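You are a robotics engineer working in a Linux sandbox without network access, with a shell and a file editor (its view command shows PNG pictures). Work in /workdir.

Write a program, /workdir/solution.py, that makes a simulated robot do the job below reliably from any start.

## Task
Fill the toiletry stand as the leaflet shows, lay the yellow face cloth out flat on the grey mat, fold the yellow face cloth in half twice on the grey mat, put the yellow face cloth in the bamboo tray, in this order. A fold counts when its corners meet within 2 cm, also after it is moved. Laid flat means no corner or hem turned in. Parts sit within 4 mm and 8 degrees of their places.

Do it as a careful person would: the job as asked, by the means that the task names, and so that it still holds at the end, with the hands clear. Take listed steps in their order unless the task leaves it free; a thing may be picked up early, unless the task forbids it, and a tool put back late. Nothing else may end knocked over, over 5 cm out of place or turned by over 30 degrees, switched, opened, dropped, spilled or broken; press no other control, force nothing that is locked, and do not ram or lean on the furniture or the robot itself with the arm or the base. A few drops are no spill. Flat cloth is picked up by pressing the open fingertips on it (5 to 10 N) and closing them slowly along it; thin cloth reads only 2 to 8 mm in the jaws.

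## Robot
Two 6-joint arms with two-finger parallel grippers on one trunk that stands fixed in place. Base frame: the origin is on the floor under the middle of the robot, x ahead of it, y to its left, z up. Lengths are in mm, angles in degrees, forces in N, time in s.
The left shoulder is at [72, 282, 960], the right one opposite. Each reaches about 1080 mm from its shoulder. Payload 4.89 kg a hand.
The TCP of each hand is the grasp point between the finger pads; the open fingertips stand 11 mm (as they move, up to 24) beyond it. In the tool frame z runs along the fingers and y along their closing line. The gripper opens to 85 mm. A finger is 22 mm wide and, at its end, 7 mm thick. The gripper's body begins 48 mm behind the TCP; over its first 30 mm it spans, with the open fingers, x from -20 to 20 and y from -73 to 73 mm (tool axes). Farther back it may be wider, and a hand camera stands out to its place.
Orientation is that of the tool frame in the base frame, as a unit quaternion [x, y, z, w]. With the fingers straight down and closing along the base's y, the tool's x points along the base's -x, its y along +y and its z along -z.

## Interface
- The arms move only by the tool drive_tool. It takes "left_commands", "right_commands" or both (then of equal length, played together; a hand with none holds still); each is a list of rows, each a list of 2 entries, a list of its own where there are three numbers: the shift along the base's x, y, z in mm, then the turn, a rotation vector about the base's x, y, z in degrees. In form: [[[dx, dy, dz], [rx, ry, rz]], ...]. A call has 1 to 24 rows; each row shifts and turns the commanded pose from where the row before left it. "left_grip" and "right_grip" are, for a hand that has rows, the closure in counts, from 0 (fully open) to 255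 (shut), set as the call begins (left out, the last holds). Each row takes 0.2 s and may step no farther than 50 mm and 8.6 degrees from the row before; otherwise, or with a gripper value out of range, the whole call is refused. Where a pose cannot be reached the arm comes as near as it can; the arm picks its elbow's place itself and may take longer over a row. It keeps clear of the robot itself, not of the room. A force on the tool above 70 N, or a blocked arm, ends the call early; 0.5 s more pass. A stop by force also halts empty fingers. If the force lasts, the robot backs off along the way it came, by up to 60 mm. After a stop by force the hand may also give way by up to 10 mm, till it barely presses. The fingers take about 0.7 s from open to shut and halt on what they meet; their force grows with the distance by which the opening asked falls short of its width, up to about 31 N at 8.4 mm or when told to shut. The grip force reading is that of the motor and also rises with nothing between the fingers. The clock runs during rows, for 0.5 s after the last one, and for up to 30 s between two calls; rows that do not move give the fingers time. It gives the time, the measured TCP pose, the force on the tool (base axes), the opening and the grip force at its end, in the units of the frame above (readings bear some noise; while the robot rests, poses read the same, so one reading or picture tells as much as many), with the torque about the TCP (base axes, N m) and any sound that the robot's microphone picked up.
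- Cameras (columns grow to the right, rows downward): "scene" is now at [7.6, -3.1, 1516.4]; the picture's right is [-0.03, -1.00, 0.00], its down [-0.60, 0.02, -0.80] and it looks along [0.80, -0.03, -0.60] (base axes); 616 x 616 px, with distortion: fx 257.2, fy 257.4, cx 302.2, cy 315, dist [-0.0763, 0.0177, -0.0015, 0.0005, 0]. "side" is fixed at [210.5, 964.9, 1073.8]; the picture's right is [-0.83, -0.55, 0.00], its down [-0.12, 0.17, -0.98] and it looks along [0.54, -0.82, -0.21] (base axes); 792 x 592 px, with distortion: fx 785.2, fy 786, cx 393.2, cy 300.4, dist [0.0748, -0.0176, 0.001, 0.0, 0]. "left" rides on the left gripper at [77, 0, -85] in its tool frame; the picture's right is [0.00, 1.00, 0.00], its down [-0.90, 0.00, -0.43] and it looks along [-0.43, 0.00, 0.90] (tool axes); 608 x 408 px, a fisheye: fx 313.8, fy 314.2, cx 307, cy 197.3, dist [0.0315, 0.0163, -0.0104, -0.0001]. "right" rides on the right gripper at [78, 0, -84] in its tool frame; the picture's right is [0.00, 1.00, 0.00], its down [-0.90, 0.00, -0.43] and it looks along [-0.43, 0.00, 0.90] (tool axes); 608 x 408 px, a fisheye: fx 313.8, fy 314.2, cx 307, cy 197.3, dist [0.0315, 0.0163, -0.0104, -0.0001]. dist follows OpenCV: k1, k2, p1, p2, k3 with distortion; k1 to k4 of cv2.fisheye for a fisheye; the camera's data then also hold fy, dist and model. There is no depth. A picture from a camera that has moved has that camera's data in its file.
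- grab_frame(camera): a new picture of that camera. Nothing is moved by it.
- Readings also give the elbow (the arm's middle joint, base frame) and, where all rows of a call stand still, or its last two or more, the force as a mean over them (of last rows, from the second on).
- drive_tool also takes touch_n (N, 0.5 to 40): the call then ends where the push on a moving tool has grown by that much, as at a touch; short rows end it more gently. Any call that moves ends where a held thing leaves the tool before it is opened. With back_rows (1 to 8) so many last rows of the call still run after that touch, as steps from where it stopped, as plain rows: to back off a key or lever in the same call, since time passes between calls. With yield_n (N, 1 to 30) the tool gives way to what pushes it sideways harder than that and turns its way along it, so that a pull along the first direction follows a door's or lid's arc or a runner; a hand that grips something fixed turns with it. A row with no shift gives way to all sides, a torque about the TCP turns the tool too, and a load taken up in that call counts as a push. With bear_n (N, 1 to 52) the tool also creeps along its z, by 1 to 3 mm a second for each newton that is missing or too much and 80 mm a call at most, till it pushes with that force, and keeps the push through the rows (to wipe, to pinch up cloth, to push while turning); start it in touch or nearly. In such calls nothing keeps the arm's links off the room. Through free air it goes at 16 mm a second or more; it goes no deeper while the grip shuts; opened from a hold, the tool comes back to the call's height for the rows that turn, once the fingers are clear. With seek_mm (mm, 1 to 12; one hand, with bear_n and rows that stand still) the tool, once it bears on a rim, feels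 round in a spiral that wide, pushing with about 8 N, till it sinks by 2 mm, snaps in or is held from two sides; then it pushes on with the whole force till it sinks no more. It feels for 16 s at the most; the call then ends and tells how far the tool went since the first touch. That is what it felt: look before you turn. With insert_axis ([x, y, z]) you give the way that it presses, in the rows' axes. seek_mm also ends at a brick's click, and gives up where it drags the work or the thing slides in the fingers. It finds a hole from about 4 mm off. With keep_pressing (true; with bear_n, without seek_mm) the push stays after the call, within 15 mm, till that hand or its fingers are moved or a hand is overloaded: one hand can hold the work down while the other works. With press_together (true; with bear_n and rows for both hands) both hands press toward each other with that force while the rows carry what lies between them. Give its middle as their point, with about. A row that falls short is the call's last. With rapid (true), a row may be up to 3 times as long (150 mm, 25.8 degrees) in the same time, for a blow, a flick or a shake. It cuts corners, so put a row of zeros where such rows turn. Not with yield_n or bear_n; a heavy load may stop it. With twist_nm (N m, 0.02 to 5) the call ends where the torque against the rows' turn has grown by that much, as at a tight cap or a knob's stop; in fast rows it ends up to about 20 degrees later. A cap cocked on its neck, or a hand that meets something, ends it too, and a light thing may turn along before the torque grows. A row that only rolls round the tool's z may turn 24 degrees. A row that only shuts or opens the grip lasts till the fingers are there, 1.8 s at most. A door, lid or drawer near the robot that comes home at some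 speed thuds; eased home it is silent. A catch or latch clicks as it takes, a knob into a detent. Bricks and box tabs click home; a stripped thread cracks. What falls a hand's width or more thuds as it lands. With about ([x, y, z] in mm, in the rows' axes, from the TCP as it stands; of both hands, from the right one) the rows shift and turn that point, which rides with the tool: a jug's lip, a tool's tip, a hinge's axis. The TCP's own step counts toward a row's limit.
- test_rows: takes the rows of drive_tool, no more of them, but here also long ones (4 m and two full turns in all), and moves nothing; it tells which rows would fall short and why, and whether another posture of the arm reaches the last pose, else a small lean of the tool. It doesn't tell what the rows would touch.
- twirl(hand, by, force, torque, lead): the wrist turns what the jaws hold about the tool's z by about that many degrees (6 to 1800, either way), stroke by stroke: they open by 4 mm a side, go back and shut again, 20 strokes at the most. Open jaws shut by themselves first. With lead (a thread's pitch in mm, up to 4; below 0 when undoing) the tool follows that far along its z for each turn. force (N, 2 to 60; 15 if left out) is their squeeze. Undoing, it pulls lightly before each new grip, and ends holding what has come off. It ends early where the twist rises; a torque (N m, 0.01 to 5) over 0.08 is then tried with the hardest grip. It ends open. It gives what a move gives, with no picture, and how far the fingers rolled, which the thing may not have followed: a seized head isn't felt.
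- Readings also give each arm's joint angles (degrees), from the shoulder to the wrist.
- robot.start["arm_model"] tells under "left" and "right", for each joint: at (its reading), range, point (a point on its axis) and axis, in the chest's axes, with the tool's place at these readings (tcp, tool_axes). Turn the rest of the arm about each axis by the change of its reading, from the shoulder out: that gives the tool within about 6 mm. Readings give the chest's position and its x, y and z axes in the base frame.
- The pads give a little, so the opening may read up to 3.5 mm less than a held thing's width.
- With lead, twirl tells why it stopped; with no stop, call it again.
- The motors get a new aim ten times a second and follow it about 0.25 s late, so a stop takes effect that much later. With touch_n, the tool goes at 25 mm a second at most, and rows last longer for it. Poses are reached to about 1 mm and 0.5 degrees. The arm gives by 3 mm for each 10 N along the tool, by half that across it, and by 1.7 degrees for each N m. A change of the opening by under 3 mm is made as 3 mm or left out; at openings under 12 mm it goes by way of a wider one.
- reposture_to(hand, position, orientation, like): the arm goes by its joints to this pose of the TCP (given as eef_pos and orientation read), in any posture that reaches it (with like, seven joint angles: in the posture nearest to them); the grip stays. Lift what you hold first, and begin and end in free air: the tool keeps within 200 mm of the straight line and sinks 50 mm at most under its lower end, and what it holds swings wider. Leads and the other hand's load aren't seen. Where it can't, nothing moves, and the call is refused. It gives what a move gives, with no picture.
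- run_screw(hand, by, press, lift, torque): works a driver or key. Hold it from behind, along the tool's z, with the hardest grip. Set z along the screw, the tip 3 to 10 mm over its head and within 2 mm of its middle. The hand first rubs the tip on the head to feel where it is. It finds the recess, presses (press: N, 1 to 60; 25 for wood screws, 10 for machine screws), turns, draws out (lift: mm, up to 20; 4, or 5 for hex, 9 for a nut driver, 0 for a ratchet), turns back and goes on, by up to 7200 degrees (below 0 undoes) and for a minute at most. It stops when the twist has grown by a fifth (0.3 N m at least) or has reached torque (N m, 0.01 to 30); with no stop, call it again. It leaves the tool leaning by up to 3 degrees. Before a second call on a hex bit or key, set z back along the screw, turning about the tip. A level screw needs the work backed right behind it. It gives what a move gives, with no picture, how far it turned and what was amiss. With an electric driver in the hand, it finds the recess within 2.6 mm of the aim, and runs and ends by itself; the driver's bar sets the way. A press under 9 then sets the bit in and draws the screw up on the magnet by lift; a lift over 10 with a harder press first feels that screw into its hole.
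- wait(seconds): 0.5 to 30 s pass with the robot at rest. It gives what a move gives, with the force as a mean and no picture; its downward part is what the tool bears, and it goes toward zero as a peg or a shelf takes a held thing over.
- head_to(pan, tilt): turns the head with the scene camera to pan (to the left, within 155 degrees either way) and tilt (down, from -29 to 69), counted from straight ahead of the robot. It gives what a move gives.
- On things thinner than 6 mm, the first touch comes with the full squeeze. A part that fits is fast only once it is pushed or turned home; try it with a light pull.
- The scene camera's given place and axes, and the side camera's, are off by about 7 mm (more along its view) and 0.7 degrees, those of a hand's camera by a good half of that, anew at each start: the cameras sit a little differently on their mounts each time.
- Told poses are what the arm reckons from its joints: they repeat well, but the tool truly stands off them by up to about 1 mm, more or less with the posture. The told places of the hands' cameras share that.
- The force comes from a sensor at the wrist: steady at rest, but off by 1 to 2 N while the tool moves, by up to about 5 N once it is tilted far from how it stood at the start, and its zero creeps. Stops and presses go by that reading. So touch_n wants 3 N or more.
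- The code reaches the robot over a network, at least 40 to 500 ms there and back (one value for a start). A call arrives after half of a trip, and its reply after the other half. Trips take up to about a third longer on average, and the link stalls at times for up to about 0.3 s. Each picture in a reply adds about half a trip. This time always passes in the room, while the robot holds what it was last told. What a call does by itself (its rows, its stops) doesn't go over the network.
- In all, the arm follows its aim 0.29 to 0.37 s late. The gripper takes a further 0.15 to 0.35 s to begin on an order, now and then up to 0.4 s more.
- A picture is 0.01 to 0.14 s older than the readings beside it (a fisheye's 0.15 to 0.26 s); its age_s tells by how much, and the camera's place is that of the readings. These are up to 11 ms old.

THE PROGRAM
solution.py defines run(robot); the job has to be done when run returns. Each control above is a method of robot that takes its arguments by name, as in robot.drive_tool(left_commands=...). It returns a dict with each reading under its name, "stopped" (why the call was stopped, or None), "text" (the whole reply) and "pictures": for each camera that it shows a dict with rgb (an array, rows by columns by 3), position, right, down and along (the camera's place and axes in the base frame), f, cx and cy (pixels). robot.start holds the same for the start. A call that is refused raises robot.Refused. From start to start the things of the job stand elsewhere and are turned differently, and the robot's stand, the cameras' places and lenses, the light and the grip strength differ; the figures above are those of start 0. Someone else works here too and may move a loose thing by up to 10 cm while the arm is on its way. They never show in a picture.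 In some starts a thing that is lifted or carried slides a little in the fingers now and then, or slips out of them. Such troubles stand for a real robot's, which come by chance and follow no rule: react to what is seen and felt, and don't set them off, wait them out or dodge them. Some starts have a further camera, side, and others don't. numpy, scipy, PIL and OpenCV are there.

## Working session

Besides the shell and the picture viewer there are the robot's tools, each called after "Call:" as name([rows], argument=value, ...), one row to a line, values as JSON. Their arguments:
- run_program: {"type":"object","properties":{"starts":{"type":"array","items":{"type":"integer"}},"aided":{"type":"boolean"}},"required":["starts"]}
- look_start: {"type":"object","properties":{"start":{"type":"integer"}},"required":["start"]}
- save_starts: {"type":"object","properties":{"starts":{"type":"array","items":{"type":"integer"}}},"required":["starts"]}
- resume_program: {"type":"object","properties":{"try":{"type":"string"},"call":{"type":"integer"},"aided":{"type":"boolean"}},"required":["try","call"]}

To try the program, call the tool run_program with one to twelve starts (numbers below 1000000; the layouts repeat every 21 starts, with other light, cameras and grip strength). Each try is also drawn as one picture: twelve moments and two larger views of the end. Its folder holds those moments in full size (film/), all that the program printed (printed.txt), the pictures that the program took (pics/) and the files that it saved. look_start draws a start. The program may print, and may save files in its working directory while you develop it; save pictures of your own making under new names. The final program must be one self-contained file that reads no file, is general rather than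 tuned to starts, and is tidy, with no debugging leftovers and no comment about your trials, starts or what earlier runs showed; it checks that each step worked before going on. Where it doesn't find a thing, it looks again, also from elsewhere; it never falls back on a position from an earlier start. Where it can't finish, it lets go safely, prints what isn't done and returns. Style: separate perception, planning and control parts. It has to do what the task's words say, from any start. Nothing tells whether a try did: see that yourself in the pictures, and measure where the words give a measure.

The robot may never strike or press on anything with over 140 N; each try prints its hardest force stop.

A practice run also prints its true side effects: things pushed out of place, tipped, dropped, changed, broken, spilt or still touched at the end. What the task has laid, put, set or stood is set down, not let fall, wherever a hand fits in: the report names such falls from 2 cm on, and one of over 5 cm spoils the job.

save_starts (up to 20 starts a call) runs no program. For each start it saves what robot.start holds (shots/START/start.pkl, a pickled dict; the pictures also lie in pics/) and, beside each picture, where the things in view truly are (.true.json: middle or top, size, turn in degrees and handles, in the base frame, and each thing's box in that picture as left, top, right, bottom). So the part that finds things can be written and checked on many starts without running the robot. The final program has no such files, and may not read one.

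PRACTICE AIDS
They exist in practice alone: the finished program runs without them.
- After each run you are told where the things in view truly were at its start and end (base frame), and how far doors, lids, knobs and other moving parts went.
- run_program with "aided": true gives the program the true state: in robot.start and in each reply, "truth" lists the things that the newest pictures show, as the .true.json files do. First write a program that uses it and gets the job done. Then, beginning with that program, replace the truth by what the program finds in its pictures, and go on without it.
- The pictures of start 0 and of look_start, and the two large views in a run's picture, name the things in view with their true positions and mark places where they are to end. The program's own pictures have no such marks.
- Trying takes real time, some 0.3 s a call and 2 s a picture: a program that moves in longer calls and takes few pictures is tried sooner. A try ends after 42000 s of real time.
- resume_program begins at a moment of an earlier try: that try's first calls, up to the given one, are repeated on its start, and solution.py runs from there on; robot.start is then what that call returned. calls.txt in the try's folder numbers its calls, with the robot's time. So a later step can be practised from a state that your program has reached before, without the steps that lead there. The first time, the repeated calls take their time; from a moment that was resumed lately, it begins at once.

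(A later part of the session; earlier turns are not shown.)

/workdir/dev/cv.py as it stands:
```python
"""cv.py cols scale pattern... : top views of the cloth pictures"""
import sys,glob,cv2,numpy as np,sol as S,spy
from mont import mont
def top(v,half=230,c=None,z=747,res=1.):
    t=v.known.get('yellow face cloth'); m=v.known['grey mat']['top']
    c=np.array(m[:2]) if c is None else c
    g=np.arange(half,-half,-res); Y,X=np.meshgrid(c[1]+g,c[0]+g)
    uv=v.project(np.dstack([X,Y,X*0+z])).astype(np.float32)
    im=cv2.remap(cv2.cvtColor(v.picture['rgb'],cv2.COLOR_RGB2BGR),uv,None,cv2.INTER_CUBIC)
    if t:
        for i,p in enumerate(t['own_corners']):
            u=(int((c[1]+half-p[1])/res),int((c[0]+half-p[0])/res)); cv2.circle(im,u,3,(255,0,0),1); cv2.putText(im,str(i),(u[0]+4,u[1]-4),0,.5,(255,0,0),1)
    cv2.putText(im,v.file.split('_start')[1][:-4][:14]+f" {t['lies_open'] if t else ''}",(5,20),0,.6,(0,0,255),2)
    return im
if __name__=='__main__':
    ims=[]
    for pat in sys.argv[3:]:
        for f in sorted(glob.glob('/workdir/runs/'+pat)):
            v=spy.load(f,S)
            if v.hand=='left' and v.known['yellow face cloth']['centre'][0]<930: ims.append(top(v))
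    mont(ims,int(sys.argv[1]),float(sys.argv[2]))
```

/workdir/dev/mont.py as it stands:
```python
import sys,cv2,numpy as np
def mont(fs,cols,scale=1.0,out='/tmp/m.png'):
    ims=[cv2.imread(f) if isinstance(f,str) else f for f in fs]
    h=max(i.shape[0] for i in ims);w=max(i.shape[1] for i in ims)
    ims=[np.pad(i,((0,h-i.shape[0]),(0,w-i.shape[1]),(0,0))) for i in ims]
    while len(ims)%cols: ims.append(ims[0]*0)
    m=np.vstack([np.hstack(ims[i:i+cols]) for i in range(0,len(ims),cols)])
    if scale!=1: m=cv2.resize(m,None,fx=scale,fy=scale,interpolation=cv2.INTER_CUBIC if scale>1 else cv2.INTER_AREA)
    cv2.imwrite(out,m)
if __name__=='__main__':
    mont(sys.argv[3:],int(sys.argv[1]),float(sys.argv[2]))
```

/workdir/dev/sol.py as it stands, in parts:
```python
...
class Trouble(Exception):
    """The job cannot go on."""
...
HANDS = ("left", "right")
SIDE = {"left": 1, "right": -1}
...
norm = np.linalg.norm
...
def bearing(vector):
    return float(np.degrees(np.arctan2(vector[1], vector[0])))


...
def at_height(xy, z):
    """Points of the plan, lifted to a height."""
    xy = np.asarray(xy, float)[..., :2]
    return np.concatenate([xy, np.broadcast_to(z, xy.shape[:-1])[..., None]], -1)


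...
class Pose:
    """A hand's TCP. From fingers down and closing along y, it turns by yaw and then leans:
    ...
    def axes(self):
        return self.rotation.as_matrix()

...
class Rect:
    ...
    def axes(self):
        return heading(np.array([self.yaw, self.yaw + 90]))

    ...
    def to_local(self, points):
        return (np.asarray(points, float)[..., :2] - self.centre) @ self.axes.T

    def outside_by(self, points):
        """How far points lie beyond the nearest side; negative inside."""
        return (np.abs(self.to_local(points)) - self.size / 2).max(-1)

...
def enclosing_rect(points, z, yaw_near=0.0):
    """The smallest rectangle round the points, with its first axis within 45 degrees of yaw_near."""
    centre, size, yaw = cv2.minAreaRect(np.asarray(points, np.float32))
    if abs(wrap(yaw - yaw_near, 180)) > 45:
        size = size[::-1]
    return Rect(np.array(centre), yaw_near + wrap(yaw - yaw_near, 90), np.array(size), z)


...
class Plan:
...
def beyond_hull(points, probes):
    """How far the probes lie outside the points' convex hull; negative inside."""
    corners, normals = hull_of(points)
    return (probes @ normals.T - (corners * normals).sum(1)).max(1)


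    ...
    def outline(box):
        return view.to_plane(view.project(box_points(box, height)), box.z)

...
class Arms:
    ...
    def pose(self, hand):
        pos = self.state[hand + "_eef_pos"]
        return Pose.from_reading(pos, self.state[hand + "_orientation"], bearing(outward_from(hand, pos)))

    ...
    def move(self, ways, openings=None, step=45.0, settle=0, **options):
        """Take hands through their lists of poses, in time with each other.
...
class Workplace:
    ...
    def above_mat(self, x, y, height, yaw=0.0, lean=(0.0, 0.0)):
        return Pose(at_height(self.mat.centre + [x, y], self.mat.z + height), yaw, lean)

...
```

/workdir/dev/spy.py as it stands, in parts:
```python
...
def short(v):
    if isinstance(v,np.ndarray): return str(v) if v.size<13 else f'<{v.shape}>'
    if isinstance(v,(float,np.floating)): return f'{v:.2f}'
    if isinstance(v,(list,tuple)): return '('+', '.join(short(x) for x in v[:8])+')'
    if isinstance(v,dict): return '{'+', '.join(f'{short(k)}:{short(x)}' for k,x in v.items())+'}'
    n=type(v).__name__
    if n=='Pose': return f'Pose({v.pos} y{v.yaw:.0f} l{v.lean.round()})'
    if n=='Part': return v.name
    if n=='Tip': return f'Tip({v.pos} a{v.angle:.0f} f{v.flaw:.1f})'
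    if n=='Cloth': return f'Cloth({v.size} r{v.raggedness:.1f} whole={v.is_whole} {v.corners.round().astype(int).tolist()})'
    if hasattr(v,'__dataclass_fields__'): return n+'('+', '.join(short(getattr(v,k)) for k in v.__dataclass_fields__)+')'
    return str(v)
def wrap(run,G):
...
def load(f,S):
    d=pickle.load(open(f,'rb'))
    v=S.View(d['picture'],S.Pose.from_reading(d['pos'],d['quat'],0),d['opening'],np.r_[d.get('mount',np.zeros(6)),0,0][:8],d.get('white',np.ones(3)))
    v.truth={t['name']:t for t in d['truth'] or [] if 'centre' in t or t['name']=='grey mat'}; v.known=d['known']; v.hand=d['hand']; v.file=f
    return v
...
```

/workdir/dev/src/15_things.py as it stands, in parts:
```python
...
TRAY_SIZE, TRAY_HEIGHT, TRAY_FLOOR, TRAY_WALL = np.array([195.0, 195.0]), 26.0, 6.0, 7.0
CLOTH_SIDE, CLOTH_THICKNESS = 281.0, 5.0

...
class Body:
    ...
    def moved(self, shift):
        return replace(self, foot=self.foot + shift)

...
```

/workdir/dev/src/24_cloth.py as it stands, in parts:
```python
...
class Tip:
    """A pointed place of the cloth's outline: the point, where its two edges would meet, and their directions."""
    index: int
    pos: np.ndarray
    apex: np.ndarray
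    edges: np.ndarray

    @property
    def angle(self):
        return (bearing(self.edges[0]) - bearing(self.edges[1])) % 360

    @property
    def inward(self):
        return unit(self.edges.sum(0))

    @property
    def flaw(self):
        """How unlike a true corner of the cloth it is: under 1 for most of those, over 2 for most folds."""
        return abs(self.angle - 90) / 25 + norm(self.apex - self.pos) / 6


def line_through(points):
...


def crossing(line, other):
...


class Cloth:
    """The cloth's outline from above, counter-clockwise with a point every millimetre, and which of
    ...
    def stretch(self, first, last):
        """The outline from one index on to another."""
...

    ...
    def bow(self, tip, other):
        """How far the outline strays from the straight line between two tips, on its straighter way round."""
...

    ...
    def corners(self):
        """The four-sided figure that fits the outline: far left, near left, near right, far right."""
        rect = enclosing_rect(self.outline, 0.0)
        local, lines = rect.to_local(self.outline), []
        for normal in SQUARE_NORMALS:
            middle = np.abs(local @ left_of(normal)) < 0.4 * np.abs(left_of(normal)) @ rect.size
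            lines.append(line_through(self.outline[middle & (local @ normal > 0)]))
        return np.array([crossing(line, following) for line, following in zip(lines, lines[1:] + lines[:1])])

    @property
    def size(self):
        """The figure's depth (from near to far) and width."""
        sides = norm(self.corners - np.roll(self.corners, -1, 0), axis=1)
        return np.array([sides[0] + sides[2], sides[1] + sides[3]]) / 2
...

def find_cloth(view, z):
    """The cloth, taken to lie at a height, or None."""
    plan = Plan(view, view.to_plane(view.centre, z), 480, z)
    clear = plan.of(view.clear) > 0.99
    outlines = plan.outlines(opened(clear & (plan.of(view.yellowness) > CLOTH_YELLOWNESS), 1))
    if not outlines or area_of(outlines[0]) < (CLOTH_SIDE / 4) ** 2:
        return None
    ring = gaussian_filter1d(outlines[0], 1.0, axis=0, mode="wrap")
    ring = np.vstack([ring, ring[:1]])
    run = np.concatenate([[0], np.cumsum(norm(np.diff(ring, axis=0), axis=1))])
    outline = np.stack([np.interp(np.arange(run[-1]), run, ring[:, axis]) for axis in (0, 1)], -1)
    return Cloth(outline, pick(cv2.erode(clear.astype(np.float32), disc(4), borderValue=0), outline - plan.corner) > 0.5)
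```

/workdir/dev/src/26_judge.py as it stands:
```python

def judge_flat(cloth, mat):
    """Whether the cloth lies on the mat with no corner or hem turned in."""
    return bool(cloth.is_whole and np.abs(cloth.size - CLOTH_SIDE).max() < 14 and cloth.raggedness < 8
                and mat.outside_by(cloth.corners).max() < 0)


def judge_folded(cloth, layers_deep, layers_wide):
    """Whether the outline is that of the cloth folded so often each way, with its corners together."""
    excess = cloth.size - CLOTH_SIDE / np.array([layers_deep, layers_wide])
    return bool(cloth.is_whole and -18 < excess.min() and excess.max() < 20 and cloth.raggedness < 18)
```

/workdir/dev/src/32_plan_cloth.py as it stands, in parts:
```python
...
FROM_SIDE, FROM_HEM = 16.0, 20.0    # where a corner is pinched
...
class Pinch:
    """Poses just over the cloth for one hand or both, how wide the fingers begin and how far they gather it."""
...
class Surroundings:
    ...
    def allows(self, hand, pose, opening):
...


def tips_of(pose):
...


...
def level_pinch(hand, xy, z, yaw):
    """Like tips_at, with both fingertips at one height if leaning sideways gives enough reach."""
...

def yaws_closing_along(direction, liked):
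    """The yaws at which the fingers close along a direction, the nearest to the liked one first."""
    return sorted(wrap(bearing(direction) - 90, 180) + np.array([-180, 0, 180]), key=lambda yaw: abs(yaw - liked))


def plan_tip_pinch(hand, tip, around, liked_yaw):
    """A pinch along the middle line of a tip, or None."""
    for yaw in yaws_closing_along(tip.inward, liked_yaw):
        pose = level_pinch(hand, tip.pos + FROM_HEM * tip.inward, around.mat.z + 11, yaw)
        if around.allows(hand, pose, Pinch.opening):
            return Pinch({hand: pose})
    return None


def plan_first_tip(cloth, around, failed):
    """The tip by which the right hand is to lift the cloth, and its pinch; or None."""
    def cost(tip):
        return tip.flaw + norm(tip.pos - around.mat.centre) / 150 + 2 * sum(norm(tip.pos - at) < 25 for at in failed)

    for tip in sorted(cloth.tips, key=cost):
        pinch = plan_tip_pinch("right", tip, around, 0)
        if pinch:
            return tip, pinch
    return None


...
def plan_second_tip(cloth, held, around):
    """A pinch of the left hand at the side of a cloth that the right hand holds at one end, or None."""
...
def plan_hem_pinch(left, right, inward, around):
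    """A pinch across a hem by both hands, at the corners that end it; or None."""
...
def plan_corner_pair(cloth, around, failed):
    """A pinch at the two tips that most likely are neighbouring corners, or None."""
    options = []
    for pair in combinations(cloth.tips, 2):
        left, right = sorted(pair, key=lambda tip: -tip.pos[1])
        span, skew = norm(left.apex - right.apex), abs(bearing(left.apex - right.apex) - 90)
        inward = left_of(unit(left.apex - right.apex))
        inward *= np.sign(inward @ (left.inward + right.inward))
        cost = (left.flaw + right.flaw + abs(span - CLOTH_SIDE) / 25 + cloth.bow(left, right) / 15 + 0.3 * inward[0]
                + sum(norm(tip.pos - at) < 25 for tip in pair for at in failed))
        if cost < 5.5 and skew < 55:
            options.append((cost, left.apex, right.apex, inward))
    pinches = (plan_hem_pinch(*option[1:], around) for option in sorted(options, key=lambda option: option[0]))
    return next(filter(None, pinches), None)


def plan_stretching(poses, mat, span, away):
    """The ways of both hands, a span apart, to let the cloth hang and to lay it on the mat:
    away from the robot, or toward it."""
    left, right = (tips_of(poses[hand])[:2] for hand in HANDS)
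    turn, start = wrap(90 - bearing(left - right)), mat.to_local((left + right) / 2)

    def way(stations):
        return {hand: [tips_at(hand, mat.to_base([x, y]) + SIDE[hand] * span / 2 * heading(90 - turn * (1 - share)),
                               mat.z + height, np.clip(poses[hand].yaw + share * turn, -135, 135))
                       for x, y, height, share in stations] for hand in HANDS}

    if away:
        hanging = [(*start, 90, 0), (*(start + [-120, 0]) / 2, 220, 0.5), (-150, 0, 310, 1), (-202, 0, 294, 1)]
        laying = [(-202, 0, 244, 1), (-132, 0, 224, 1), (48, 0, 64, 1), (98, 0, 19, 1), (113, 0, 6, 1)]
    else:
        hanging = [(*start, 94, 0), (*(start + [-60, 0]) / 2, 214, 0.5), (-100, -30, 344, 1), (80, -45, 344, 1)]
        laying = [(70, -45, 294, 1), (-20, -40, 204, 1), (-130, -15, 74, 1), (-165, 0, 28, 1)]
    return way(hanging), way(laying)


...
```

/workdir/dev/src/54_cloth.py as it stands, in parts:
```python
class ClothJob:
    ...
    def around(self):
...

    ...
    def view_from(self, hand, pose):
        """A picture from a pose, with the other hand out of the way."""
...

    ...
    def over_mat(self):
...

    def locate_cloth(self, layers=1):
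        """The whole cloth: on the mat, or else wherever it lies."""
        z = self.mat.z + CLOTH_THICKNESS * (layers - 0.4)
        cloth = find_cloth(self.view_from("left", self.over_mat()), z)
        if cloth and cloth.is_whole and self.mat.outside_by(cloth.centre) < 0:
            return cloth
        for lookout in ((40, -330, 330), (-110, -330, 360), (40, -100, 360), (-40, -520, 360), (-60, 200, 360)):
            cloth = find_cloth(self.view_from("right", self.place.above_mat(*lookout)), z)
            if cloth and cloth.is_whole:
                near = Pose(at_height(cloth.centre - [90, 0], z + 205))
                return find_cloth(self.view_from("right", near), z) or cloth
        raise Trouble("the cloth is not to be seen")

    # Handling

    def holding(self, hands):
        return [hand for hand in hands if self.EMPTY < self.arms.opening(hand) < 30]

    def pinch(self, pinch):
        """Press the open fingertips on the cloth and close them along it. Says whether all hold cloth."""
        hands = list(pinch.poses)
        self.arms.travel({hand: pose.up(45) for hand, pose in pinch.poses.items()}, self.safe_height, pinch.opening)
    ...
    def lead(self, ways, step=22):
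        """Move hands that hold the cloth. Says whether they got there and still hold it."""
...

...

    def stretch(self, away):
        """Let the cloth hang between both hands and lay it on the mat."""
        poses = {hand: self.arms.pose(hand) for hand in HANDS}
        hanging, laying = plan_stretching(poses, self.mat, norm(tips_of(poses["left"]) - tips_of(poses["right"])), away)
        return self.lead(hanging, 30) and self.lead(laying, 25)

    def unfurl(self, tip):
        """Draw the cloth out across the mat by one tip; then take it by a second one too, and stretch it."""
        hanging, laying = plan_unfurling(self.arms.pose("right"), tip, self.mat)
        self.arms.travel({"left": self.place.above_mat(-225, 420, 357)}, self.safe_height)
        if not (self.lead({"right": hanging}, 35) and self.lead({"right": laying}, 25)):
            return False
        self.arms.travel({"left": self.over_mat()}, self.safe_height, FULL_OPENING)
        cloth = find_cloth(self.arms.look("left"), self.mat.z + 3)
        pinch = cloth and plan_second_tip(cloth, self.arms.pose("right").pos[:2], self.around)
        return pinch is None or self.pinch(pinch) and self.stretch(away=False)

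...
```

Call:
resume_program(try="023_start20", call=87, aided=true)

```text
start 20: the program ran to its end; ended at 243 s after 7 calls; force stops 0; side effects: none; picture: runs/026_start20/film.png
truly, at the start (base frame, mm): toiletry stand middle [804.0, 148.0, 751.0], turned -90.0 degrees; footed soap dish middle [974.0, 314.0, 756.0], turned -1.0 degrees; shampoo bottle middle [791.0, 327.0, 782.0], turned 156.0 degrees; shower gel bottle middle [907.0, 258.0, 782.0], turned -115.0 degrees; lotion bottle middle [848.0, 446.0, 782.0], turned -177.0 degrees; tooth mug middle [657.0, 257.0, 777.0], turned -37.0 degrees; round guest soap middle [671.0, 398.0, 750.0], turned 36.0 degrees; yellow face cloth middle [1030.0, -380.0, 758.0], its own corners [[1092.0, -291.0, 743.0], [1073.0, -434.0, 743.0], [1035.0, -485.0, 743.0], [912.0, -300.0, 748.0]], 34% lying open; grey mat top [785.0, -100.0, 743.0], turned -90.0 degrees; bamboo tray top [716.0, -413.0, 746.0], turned -97.0 degrees; bamboo tray middle [716.0, -413.0, 753.0], turned -97.0 degrees
truly, at the end (base frame, mm): toiletry stand middle [804.0, 148.0, 751.0], turned -90.0 degrees; footed soap dish middle [974.0, 314.0, 756.0], turned -1.0 degrees; shampoo bottle middle [791.0, 327.0, 782.0], turned 156.0 degrees; shower gel bottle middle [907.0, 258.0, 782.0], turned -115.0 degrees; lotion bottle middle [848.0, 446.0, 782.0], turned -177.0 degrees; tooth mug middle [657.0, 257.0, 777.0], turned -37.0 degrees; round guest soap middle [671.0, 398.0, 750.0], turned 36.0 degrees; yellow face cloth middle [796.0, -100.0, 746.0], its own corners [[658.0, 40.0, 746.0], [938.0, 38.0, 746.0], [940.0, -239.0, 746.0], [660.0, -246.0, 746.0]], 97% lying open; grey mat top [785.0, -100.0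, 743.0], turned -90.0 degrees; bamboo tray top [716.0, -413.0, 746.0], turned -97.0 degrees; bamboo tray middle [716.0, -413.0, 753.0], turned -97.0 degrees
```

```bash
cd /workdir/dev && grep -h "VARI\|find_cloth\| C " ../runs/02[456]_start20/log.txt | cut -c1-130; python3 cv.py 3 1 '02[456]_start20/v*.pkl'
```

```text
      C [[590, 42, 784], [584, 41, 1035], [583, -243, 1035], [600, -241, 787]] 0.11 1051
VARIANT {'h': 16, 'op': 40, 'dx': 0, 'l': 0}
      C [[646, 40, 746], [899, 40, 756], [899, -242, 757], [647, -245, 746]] 0.93 772
      C [[646, 40, 746], [924, 40, 746], [928, -241, 746], [646, -245, 746]] 0.99 756
   > find_cloth Cloth([282.4 283. ] r6.2 whole=True [[924, 41], [642, 40], [643, -246], [925, -239]])
      C [[590, 42, 784], [584, 41, 1035], [583, -243, 1035], [600, -241, 787]] 0.11 1051
VARIANT {'h': 15, 'op': 34, 'dx': 12, 'l': 0, 'out': 8}
      C [[646, 40, 746], [899, 41, 754], [899, -243, 755], [647, -245, 746]] 0.94 770
      C [[647, 40, 746], [925, 40, 746], [929, -241, 746], [648, -245, 746]] 0.99 756
   > find_cloth Cloth([282.2 283. ] r6.5 whole=True [[925, 41], [642, 40], [644, -246], [926, -239]])
      C [[590, 42, 784], [584, 41, 1035], [583, -243, 1035], [600, -241, 787]] 0.11 1051
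VARIANT {'h': 8, 'op': 36, 'dx': 0, 'l': 0, 'stroke': 18}
      C [[646, 41, 746], [899, 40, 748], [899, -243, 749], [645, -245, 746]] 0.93 764
      C [[646, 41, 746], [916, 41, 746], [915, -243, 749], [645, -245, 746]] 0.96 761
      C [[646, 41, 746], [918, 41, 746], [915, -243, 746], [645, -245, 746]] 0.96 758
      C [[658, 40, 746], [937, 38, 746], [931, -241, 746], [660, -246, 746]] 0.97 760
      C [[658, 40, 746], [938, 38, 746], [940, -239, 746], [660, -246, 746]] 0.97 756
   > find_cloth Cloth([281.2 281.9] r6.8 whole=True [[936, 41], [653, 40], [656, -245], [936, -238]])
```

View /tmp/m.png

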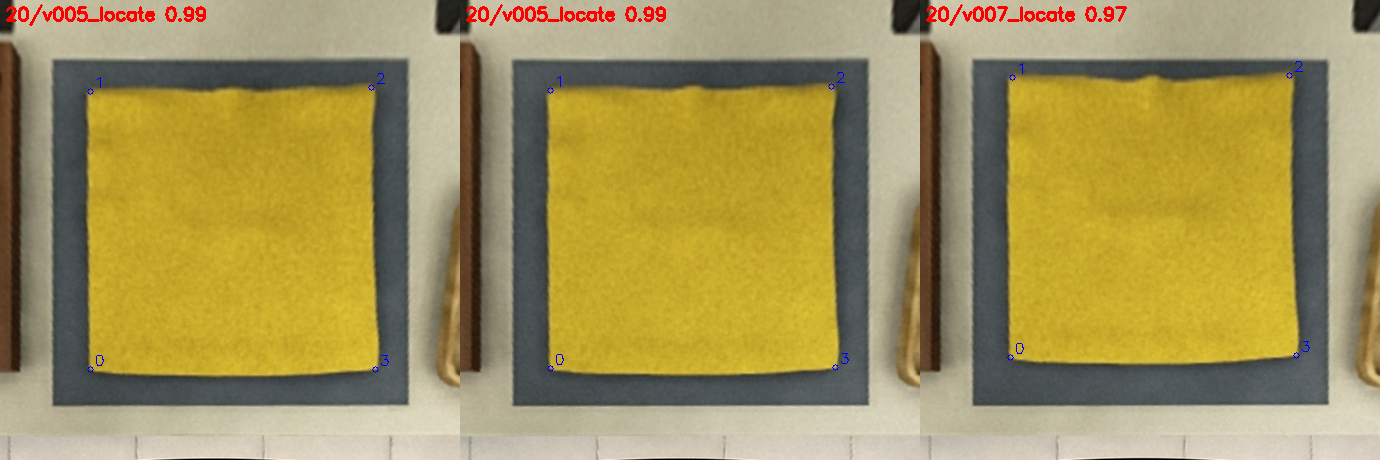

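```bash
cd /workdir/dev && python3 - <<'E'
s=open('src/24_cloth.py').read()
old=s[s.index("        rect = enclosing_rect(self.outline, 0.0)"):s.index("    @property\n    def size")]
new='''        rect = enclosing_rect(self.outline, 0.0)
        corners = []
        for signs in ((1, 1), (-1, 1), (-1, -1), (1, -1)):
            local = rect.to_local(self.outline) / rect.size * signs
            halves = [(local[:, axis] > 0) & (np.abs(local[:, 1 - axis] - 0.22) < 0.17) for axis in (0, 1)]
            if min(half.sum() for half in halves) < 10:
                return rect.corners
            corners.append(crossing(*(line_through(self.outline[half]) for half in halves)))
        return np.array(corners)

'''
s=s.replace(old,new)
old=s[s.index("    @property\n    def raggedness"):s.index("def find_cloth")]
new='''    @property
    def bluntness(self):
        """How far the outline stays from the figure's corners, at the worst."""
        return float(norm(self.corners[:, None] - self.outline, axis=2).min(1).max())

    @property
    def waviness(self):
        """How far the outline strays from the figure's sides, at the worst."""
        return float(np.abs(beyond_hull(self.corners, self.outline)).max())


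'''
s=s.replace(old,new)
open('src/24_cloth.py','w').write(s)
open('src/26_judge.py','w').write('''

def judge_flat(cloth, mat):
    """Whether the cloth lies on the mat with no corner or hem turned in."""
    return bool(cloth.is_whole and np.abs(cloth.size - CLOTH_SIDE).max() < 9 and cloth.bluntness < 7
                and cloth.waviness < 10 and mat.outside_by(cloth.corners).max() < 0)


def judge_folded(cloth, layers_deep, layers_wide):
    """Whether the outline is that of the cloth folded so often each way, with its corners together."""
    excess = cloth.size - CLOTH_SIDE / np.array([layers_deep, layers_wide])
    return bool(cloth.is_whole and -18 < excess.min() and excess.max() < 20 and cloth.bluntness < 22
                and cloth.waviness < 18)
''')
s=open('src/15_things.py').read()
s=s.replace("CLOTH_SIDE, CLOTH_THICKNESS = 281.0","CLOTH_SIDE, CLOTH_THICKNESS = 283.0")
open('src/15_things.py','w').write(s)
s=open('src/32_plan_cloth.py').read()
old=s[s.index("def plan_tip_pinch("):s.index("def plan_first_tip")]
new='''def plan_tip_pinch(hand, tip, around, liked_yaw):
    """A pinch at a tip: across one of its hems if it looks like a true corner, else along its middle; or None."""
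    grips = [(tip.pos + FROM_HEM * tip.inward, tip.inward)]
    if tip.flaw < 1.1:
        grips = [(tip.apex + FROM_SIDE * along + FROM_HEM * across, across) for along, across in (tip.edges, tip.edges[::-1])]
    poses = [level_pinch(hand, place, around.mat.z + 11, yaw)
             for place, across in grips for yaw in yaws_closing_along(across, liked_yaw)]
    poses = [pose for pose in poses if around.allows(hand, pose, Pinch.opening)]
    if not poses:
        return None
    return Pinch({hand: min(poses, key=lambda pose: abs(pose.yaw - liked_yaw) + 15 * slant_of(pose))})


'''
s=s.replace(old,new)
s=s.replace('''def yaws_closing_along(''','''def slant_of(pose):
    """By how many degrees the closing line is off the level."""
    return float(np.degrees(np.arcsin(abs(pose.axes[2, 1]))))


def yaws_closing_along(''')
old=s[s.index("        cost = (left.flaw + right.flaw"):s.index("def plan_stretching")]
new='''        cost = (left.flaw + right.flaw + abs(span - CLOTH_SIDE) / 25 + cloth.bow(left, right) / 15 + 0.5 * inward[0]
                + sum(norm(tip.pos - at) < 40 for tip in pair for at in failed))
        pinch = cost < 6 and skew < 55 and plan_hem_pinch(left.apex, right.apex, inward, around)
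        if pinch:
            options.append((cost + skew / 60 + sum(map(slant_of, pinch.poses.values())) / 15, pinch))
    return min(options, key=lambda option: option[0])[1] if options else None


'''
s=s.replace(old,new)
s=s.replace("2 * sum(norm(tip.pos - at) < 25 for at in failed)","2 * sum(norm(tip.pos - at) < 40 for at in failed)")
s=s.replace("(48, 0, 64, 1), (98, 0, 19, 1), (113, 0, 6, 1)]","(48, 0, 64, 1), (98, 0, 21, 1), (113, 0, 16, 1)]")
s=s.replace("(-100, -30, 344, 1), (80, -45, 344, 1)]","(-80, -30, 344, 1), (105, -45, 344, 1)]").replace("[(70, -45, 294, 1), (-20, -40, 204, 1), (-130, -15, 74, 1), (-165, 0, 28, 1)]","[(95, -45, 294, 1), (5, -40, 204, 1), (-100, -15, 74, 1), (-130, 0, 28, 1)]")
s=s.replace("def plan_stretching(poses, mat, span, away):\n    \"\"\"The ways of both hands, a span apart, to let","def plan_stretching(poses, mat, away):\n    \"\"\"The ways of both hands, as far apart as they are, to let").replace("    turn, start = wrap(90 - bearing(left - right)), mat.to_local((left + right) / 2)\n","    span, turn, start = norm(left - right), wrap(90 - bearing(left - right)), mat.to_local((left + right) / 2)\n")
open('src/32_plan_cloth.py','w').write(s)
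s=open('src/54_cloth.py').read()
old=s[s.index("    def locate_cloth("):s.index("    # Handling")]
new='''    def locate_cloth(self, layers=1):
        """The cloth: on the mat, or else wherever it lies."""
        z = self.mat.z + CLOTH_THICKNESS * (layers - 0.4)
        cloth = find_cloth(self.view_from("left", self.over_mat()), z)
        if cloth and cloth.is_whole and self.mat.outside_by(cloth.centre) < 0:
            return cloth
        for lookout in ((40, -330, 330), (-170, -330, 360), (40, -100, 360), (-40, -520, 360), (-170, 100, 360)):
            cloth = cloth or find_cloth(self.view_from("right", self.place.above_mat(*lookout)), z)
        if cloth is None:
            raise Trouble("the cloth is not to be seen")
        for _ in range(3):
            hand = "left" if cloth.centre[1] > 0 else "right"
            cloth = find_cloth(self.view_from(hand, Pose(at_height(cloth.centre - [70, 0], z + 330))), z) or cloth
            if cloth.is_whole:
                break
        return cloth

'''
s=s.replace(old,new)
old=s[s.index("    def stretch(self, away):"):s.index("    def unfurl(")]
new='''    def stretch(self, away):
        """Let the cloth hang between both hands and lay it on the mat."""
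        def poses():
            return {hand: self.arms.pose(hand) for hand in HANDS}

        if not self.lead(plan_stretching(poses(), self.mat, away)[0], 30):
            return False
        slack = CLOTH_SIDE - 2 * FROM_SIDE + 6 - norm(tips_of(poses()["left"]) - tips_of(poses()["right"]))
        if slack > 0:
            apart = {hand: [pose.moved([0, SIDE[hand] * slack / 2, 0])] for hand, pose in poses().items()}
            self.arms.move(apart, step=1.5, touch_n=3)
        return self.lead(plan_stretching(poses(), self.mat, away)[1], 25)

'''
s=s.replace(old,new)
s=s.replace('''        pinch = cloth and plan_second_tip(cloth, self.arms.pose("right").pos[:2], self.around)
        return pinch is None or''','''        pinch = cloth and plan_second_tip(cloth, self.arms.pose("right").pos[:2], self.around)
        return pinch is None or''')
open('src/54_cloth.py','w').write(s)
s=open('spy.py').read()
s=s.replace("return f'Cloth({v.size} r{v.raggedness:.1f} whole={v.is_whole} {v.corners.round().astype(int).tolist()})'","return f'Cloth({v.size} b{v.bluntness:.1f} w{v.waviness:.1f} whole={v.is_whole} {v.corners.round().astype(int).tolist()})' if v.bluntness<30 else f'Cloth(at {v.centre} whole={v.is_whole})'")
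open('spy.py','w').write(s)
E
python3 build.py lib; python3 - <<'E'
import glob,sol as S,spy,numpy as np
for f in sorted(glob.glob('/workdir/runs/02[3-6]_start*/v*locate_cloth.pkl')):
    v=spy.load(f,S); t=v.known['yellow face cloth']
    if v.hand=='left' and (t['lies_open']>.9 or .5<t['lies_open']<.54):
        c=S.find_cloth(v,746 if t['lies_open']>.9 else 751); C=np.array(t['own_corners'])[:,:2]
        print(f[14:-17],t['lies_open'],c.size,round(c.bluntness,1),round(c.waviness,1),np.array([k-C[S.norm(C-k,axis=1).argmin()] for k in c.corners]).round().astype(int).tolist())
E
```

```text
023_start0/v092 0.99 [283.1 277.9] 4.6 5.8 [[-1, -4], [-1, 0], [1, 0], [5, 5]]
023_start0/v105 0.97 [274.1 284.3] 5.1 5.7 [[4, -2], [-1, 0], [0, 0], [0, -1]]
023_start0/v118 0.99 [273.6 284.5] 5.5 4.6 [[4, -2], [1, 0], [0, 0], [4, -3]]
023_start15/v089 0.98 [274.4 285.3] 4.7 4.6 [[2, 3], [2, 0], [-1, 1], [2, -1]]
023_start15/v100 0.51 [141.1 288. ] 4.4 4.3 [[143, 13], [1, -2], [-1, -1], [138, 4]]
023_start20/v080 0.96 [275.1 285.7] 5.9 5.7 [[5, -1], [-3, 0], [-1, -3], [3, 0]]
023_start20/v092 0.95 [273.7 286.1] 5.5 6.0 [[5, -1], [-3, -1], [0, -2], [2, -1]]
023_start20/v105 0.99 [274.6 287.1] 4.8 5.2 [[4, 0], [-2, 0], [0, -2], [2, -1]]
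023_start20/v118 0.99 [274.9 286.7] 4.5 5.9 [[4, -1], [-2, 0], [0, -2], [0, -3]]
023_start3/v079 0.95 [276.  278.9] 7.4 6.5 [[6, 2], [-2, -1], [0, -3], [5, -3]]
023_start3/v091 0.94 [276.9 280.6] 7.8 6.3 [[4, 0], [-3, -1], [1, -2], [6, -3]]
023_start3/v103 0.96 [276.1 282.9] 8.2 6.8 [[5, -1], [-2, 0], [0, -2], [7, -2]]
023_start3/v115 0.53 [144.6 289.2] 7.3 7.3 [[140, -2], [-7, -2], [0, -1], [142, 6]]
024_start20/v005 0.99 [282.5 284. ] 5.1 4.6 [[3, 0], [-3, 0], [0, -3], [-1, 1]]
025_start20/v005 0.99 [281.5 283.7] 4.8 4.7 [[2, -1], [-2, -1], [0, -3], [0, 0]]
026_start20/v007 0.97 [282.1 283.5] 4.7 6.6 [[2, 2], [-3, 0], [0, -1], [0, -1]]
```

```bash
cd /workdir/dev; wc -l src/*.py; cat build.py; cat src/10_base.py src/15_things.py
```

```text
  199 src/10_base.py
  105 src/15_things.py
  240 src/20_view.py
  211 src/22_parts.py
  115 src/24_cloth.py
   13 src/26_judge.py
  101 src/30_plan_parts.py
  214 src/32_plan_cloth.py
   91 src/40_control.py
   47 src/50_job.py
  152 src/52_stand.py
  181 src/54_cloth.py
 1669 total
"""build.py [final | tail.py] : concatenate the sources into solution.py"""
import sys,glob
src=''.join(open(f).read() for f in sorted(glob.glob('/workdir/dev/src/*.py')))
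open('/workdir/dev/sol.py','w').write(src)
arg=sys.argv[1] if len(sys.argv)>1 else None
if arg=='lib': sys.exit()
if arg!='final':
    if arg: src+='\n\n'+open(arg).read()
    src+="\n\nimport sys; sys.path.insert(0, '/workdir/dev')\nimport spy\nrun = spy.wrap(run, globals())\n"
open('/workdir/solution.py','w').write(src)
"""Fill the toiletry stand, then spread the face cloth, fold it twice and put it in the tray.

Lengths are in mm, angles in degrees and forces in N, all in the robot's base frame.
The parts of this file: geometry, what is known of the things, perception, planning, control, the job.
"""
from dataclasses import dataclass, replace
from functools import cached_property
from itertools import combinations, product

import cv2
import numpy as np
from scipy.ndimage import gaussian_filter1d, map_coordinates, minimum_filter1d
from scipy.optimize import least_squares
from scipy.spatial.transform import Rotation


class Trouble(Exception):
    """The job cannot go on."""


# ======================================================================================================
# Geometry
# ======================================================================================================

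HANDS = ("left", "right")
SIDE = {"left": 1, "right": -1}
OTHER = {"left": "right", "right": "left"}
FINGERS_DOWN = Rotation.from_quat([0, 1, 0, 0])
UP = np.array([0.0, 0.0, 1.0])
SQUARE_NORMALS = np.array([[1, 0], [0, 1], [-1, 0], [0, -1]])
norm = np.linalg.norm


def unit(vector):
    vector = np.asarray(vector, float)
    return vector / np.maximum(norm(vector, axis=-1, keepdims=True), 1e-9)


def heading(angle):
    angle = np.radians(angle)
    return np.stack([np.cos(angle), np.sin(angle)], -1)


def bearing(vector):
    return float(np.degrees(np.arctan2(vector[1], vector[0])))


def wrap(angle, period=360.0):
    return (angle + period / 2) % period - period / 2


def cross(a, b):
    return a[..., 0] * b[..., 1] - a[..., 1] * b[..., 0]


def left_of(vector):
    return np.stack([-vector[..., 1], vector[..., 0]], -1)


def at_height(xy, z):
    """Points of the plan, lifted to a height."""
    xy = np.asarray(xy, float)[..., :2]
    return np.concatenate([xy, np.broadcast_to(z, xy.shape[:-1])[..., None]], -1)


def tilting(lean):
    return Rotation.from_rotvec([lean[1], -lean[0], 0], degrees=True)


class Pose:
    """A hand's TCP. From fingers down and closing along y, it turns by yaw and then leans:
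    the lean is a vector in the plan that says where the fingers point and by how many degrees."""

    def __init__(self, pos, yaw=0.0, lean=(0.0, 0.0)):
        self.pos, self.yaw, self.lean = np.array(pos, float), float(yaw), np.array(lean, float)

    @classmethod
    def from_reading(cls, pos, quaternion, yaw_near):
        rotation = Rotation.from_quat(quaternion)
        along = rotation.as_matrix()[:, 2]
        lean = unit(along[:2]) * np.degrees(np.arccos(np.clip(-along[2], -1, 1)))
        yaw = (tilting(lean).inv() * rotation * FINGERS_DOWN.inv()).as_rotvec(degrees=True)[2]
        return cls(pos, yaw_near + wrap(yaw - yaw_near), lean)

    @cached_property
    def rotation(self):
        return tilting(self.lean) * Rotation.from_euler("z", self.yaw, degrees=True) * FINGERS_DOWN

    @cached_property
    def axes(self):
        return self.rotation.as_matrix()

    def to_base(self, points):
        return self.pos + np.asarray(points, float) @ self.axes.T

    def to_tool(self, points):
        return (np.asarray(points, float) - self.pos) @ self.axes

    def moved(self, shift):
        return Pose(self.pos + shift, self.yaw, self.lean)

    def up(self, rise):
        return self.moved([0, 0, rise])

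    def at(self, pos):
        return Pose(pos, self.yaw, self.lean)

    def toward(self, other, share):
        return Pose(self.pos + share * (other.pos - self.pos), self.yaw + share * (other.yaw - self.yaw),
                    self.lean + share * (other.lean - self.lean))


@dataclass(frozen=True)
class Rect:
    """A level rectangle: its middle, the bearing of its length, its length and width, its height."""
    centre: np.ndarray
    yaw: float
    size: np.ndarray
    z: float

    @property
    def axes(self):
        return heading(np.array([self.yaw, self.yaw + 90]))

    def to_base(self, local):
        return self.centre + np.asarray(local, float) @ self.axes

    def to_local(self, points):
        return (np.asarray(points, float)[..., :2] - self.centre) @ self.axes.T

    def outside_by(self, points):
        """How far points lie beyond the nearest side; negative inside."""
        return (np.abs(self.to_local(points)) - self.size / 2).max(-1)

    @property
    def corners(self):
        return self.to_base(np.array([[1, 1], [-1, 1], [-1, -1], [1, -1]]) * self.size / 2)

    def rim(self, count, share=0.9):
        """Points along the four sides, and the outward normals there."""
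        run = np.linspace(-share, share, count)[:, None]
        normals = np.repeat(SQUARE_NORMALS, count, axis=0)
        points = (normals + np.tile(run, (4, 1)) * left_of(normals)) * self.size / 2
        return self.to_base(points), normals @ self.axes


def enclosing_rect(points, z, yaw_near=0.0):
    """The smallest rectangle round the points, with its first axis within 45 degrees of yaw_near."""
    centre, size, yaw = cv2.minAreaRect(np.asarray(points, np.float32))
    if abs(wrap(yaw - yaw_near, 180)) > 45:
        size = size[::-1]
    return Rect(np.array(centre), yaw_near + wrap(yaw - yaw_near, 90), np.array(size), z)


# ------------------------------------------------------------------------------------------------------
# The arms and hands
# ------------------------------------------------------------------------------------------------------

ARM_BASE = {hand: np.array([60.0, 420.0 * SIDE[hand], 960.0]) for hand in HANDS}
TOOL_LENGTH, WRIST_OFFSET, WRIST_LINK, LONGEST_SPAN = 242.0, 134.0, 100.0, 810.0
FULL_OPENING = 85.0
YAW_RANGE = 155.0


def wrist_span(hand, pose):
    """The distance from shoulder to wrist that a pose needs."""
    along = pose.axes[:, 2]
    wrist = pose.pos - TOOL_LENGTH * along - ARM_BASE[hand]
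    offset = np.degrees(np.arcsin(min(1.0, WRIST_OFFSET / norm(wrist[:2]))))
    outward = heading(bearing(wrist) + SIDE[hand] * offset)
    wrist = wrist - WRIST_LINK * unit(np.cross(along, at_height(left_of(outward), 0)))
    return float(np.hypot(wrist[:2] @ outward, wrist[2]))


def outward_from(hand, point):
    return unit(np.asarray(point)[:2] - ARM_BASE[hand][:2])


def yaw_is_possible(hand, point, yaw):
    return abs(yaw - bearing(outward_from(hand, point))) <= YAW_RANGE


def within_reach(hand, pose):
    """The pose, leaning away from the robot by as much more as the arm needs to get there."""
    if wrist_span(hand, pose) <= LONGEST_SPAN:
        return pose
    outward, low, high = outward_from(hand, pose.pos), 0.0, 50.0
    for _ in range(9):
        middle = (low + high) / 2
        if wrist_span(hand, Pose(pose.pos, pose.yaw, pose.lean + middle * outward)) <= LONGEST_SPAN:
            high = middle
        else:
            low = middle
    return Pose(pose.pos, pose.yaw, pose.lean + high * outward)


def tip_length(opening):
    """How far the fingertips stand beyond the TCP."""
    return float(np.interp(opening, [0, 30, 50, 70, FULL_OPENING], [24, 23.5, 21, 16.5, 11]))


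# ======================================================================================================
# What is known of the things
# ======================================================================================================

USUAL_TABLE_HEIGHT = 740.0   # where the survey begins; it measures the true height
MAT_THICKNESS = 3.0
STAND_SIZE, STAND_HEIGHT, HOLE_DEPTH = np.array([318.0, 72.0]), 22.0, 16.0
TRAY_SIZE, TRAY_HEIGHT, TRAY_FLOOR, TRAY_WALL = np.array([195.0, 195.0]), 26.0, 6.0, 7.0
CLOTH_SIDE, CLOTH_THICKNESS = 283.0, 5.0

# Log red/green, log blue/green and log lightness, each counted from the table's.
COLOURS = {"table": (0.0, 0.0, -0.1), "mat": (-0.08, 0.16, -0.6), "walnut": (0.38, -0.33, -1.15),
           "bamboo": (0.16, -0.33, -0.3), "blue": (-0.35, 0.42, -1.0), "orange": (0.45, -0.65, -0.55),
           "purple": (0.24, 0.62, -0.65), "green": (-0.46, -0.40, -0.7), "white": (-0.04, 0.12, -0.15),
           "pink": (0.25, 0.17, -0.2)}
COLOUR_WEIGHTS = np.array([1, 1, 0.2])
CLOTH_YELLOWNESS = 0.48


@dataclass(frozen=True)
class Part:
    """A round part of the toiletry set."""
    name: str
    colour: str
    profile: tuple     # (height, radius) pairs of the coloured body
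    hole: float        # its place along the stand, from the middle toward the mug's end
    seat: float        # how high its foot is above the table when it is in its place
    sinks: float       # how deep it then sits in its hole
    tip_height: float  # how high above its foot the fingertips take it
    cap: tuple = ()    # (height, radius) pairs of a white cap

    @property
    def radius(self):
        return max(radius for _, radius in self.profile)

    @property
    def height(self):
        return max(height for height, _ in self.profile + self.cap)


SEAT = STAND_HEIGHT - HOLE_DEPTH
BOTTLE, CAP = ((0, 14.2), (6, 15), (59, 15), (64, 13.5), (68, 10.5)), ((68, 9.6), (85, 9.6))
MUG = Part("mug", "blue", ((0, 24.5), (6, 25.5), (75, 25.5)), 121.5, SEAT, HOLE_DEPTH, 22)
LOTION = Part("lotion bottle", "orange", BOTTLE, 59.5, SEAT, HOLE_DEPTH, 22, CAP)
SHOWER_GEL = Part("shower gel bottle", "purple", BOTTLE, 5.5, SEAT, HOLE_DEPTH, 22, CAP)
SHAMPOO = Part("shampoo bottle", "green", BOTTLE, -48.5, SEAT, HOLE_DEPTH, 22, CAP)
DISH = Part("soap dish", "white", ((0, 21), (20, 21.5), (20, 29), (33, 29)), -114.5, SEAT, HOLE_DEPTH, 19)
SOAP = Part("soap", "pink", ((0, 22), (17, 22.5), (21, 19.5)), DISH.hole, SEAT + 25.5, 7.5, 7)
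LEAFLET_ORDER = (MUG, LOTION, SHOWER_GEL, SHAMPOO, DISH, SOAP)
STAND_PARTS = LEAFLET_ORDER[:-1]


@dataclass(frozen=True)
class Body:
    """A part somewhere in the room: the middle of its foot, the way its axis points, and how much of
    its height is hidden in a hole."""
    part: Part
    foot: np.ndarray
    axis: np.ndarray
    hidden: float = 0.0

    @property
    def solids(self):
        """Points on the coloured body and, if there is one, on the cap."""
        across = unit(np.cross(self.axis, [0.6, 0.8, 0.1]))
        ring = heading(np.arange(0, 360, 12)) @ [across, np.cross(self.axis, across)]
        return [np.concatenate([self.foot + max(height, self.hidden) * self.axis + radius * ring
                                for height, radius in profile])
                for profile in (self.part.profile, self.part.cap) if profile]

    @property
    def middle(self):
        return self.foot + self.axis * self.part.height / 2

    @property
    def top(self):
        return max(solid[:, 2].max() for solid in self.solids)

    @property
    def tilt(self):
        return float(np.degrees(np.arccos(np.clip(self.axis[2], -1, 1))))

    def moved(self, shift):
        return replace(self, foot=self.foot + shift)

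    def carried(self, old, new):
        """Where it is after the hand that holds it went from one pose to another."""
        return Body(self.part, new.to_base(old.to_tool(self.foot)), new.axes @ old.axes.T @ self.axis)

    def distance_to(self, points):
        along = (points - self.middle) @ self.axis
        across = norm(points - self.middle - along[:, None] * self.axis, axis=1)
        return np.hypot(np.maximum(across - self.part.radius, 0), np.maximum(np.abs(along) - self.part.height / 2, 0))


def standing(part, xy, z):
    return Body(part, at_height(xy, z), UP)


def seated(part, stand):
    """The part in its place in the stand."""
    foot = at_height(stand.to_base([part.hole, 0]), stand.z - STAND_HEIGHT + part.seat)
    return Body(part, foot, UP, max(0.0, STAND_HEIGHT - part.seat))
```

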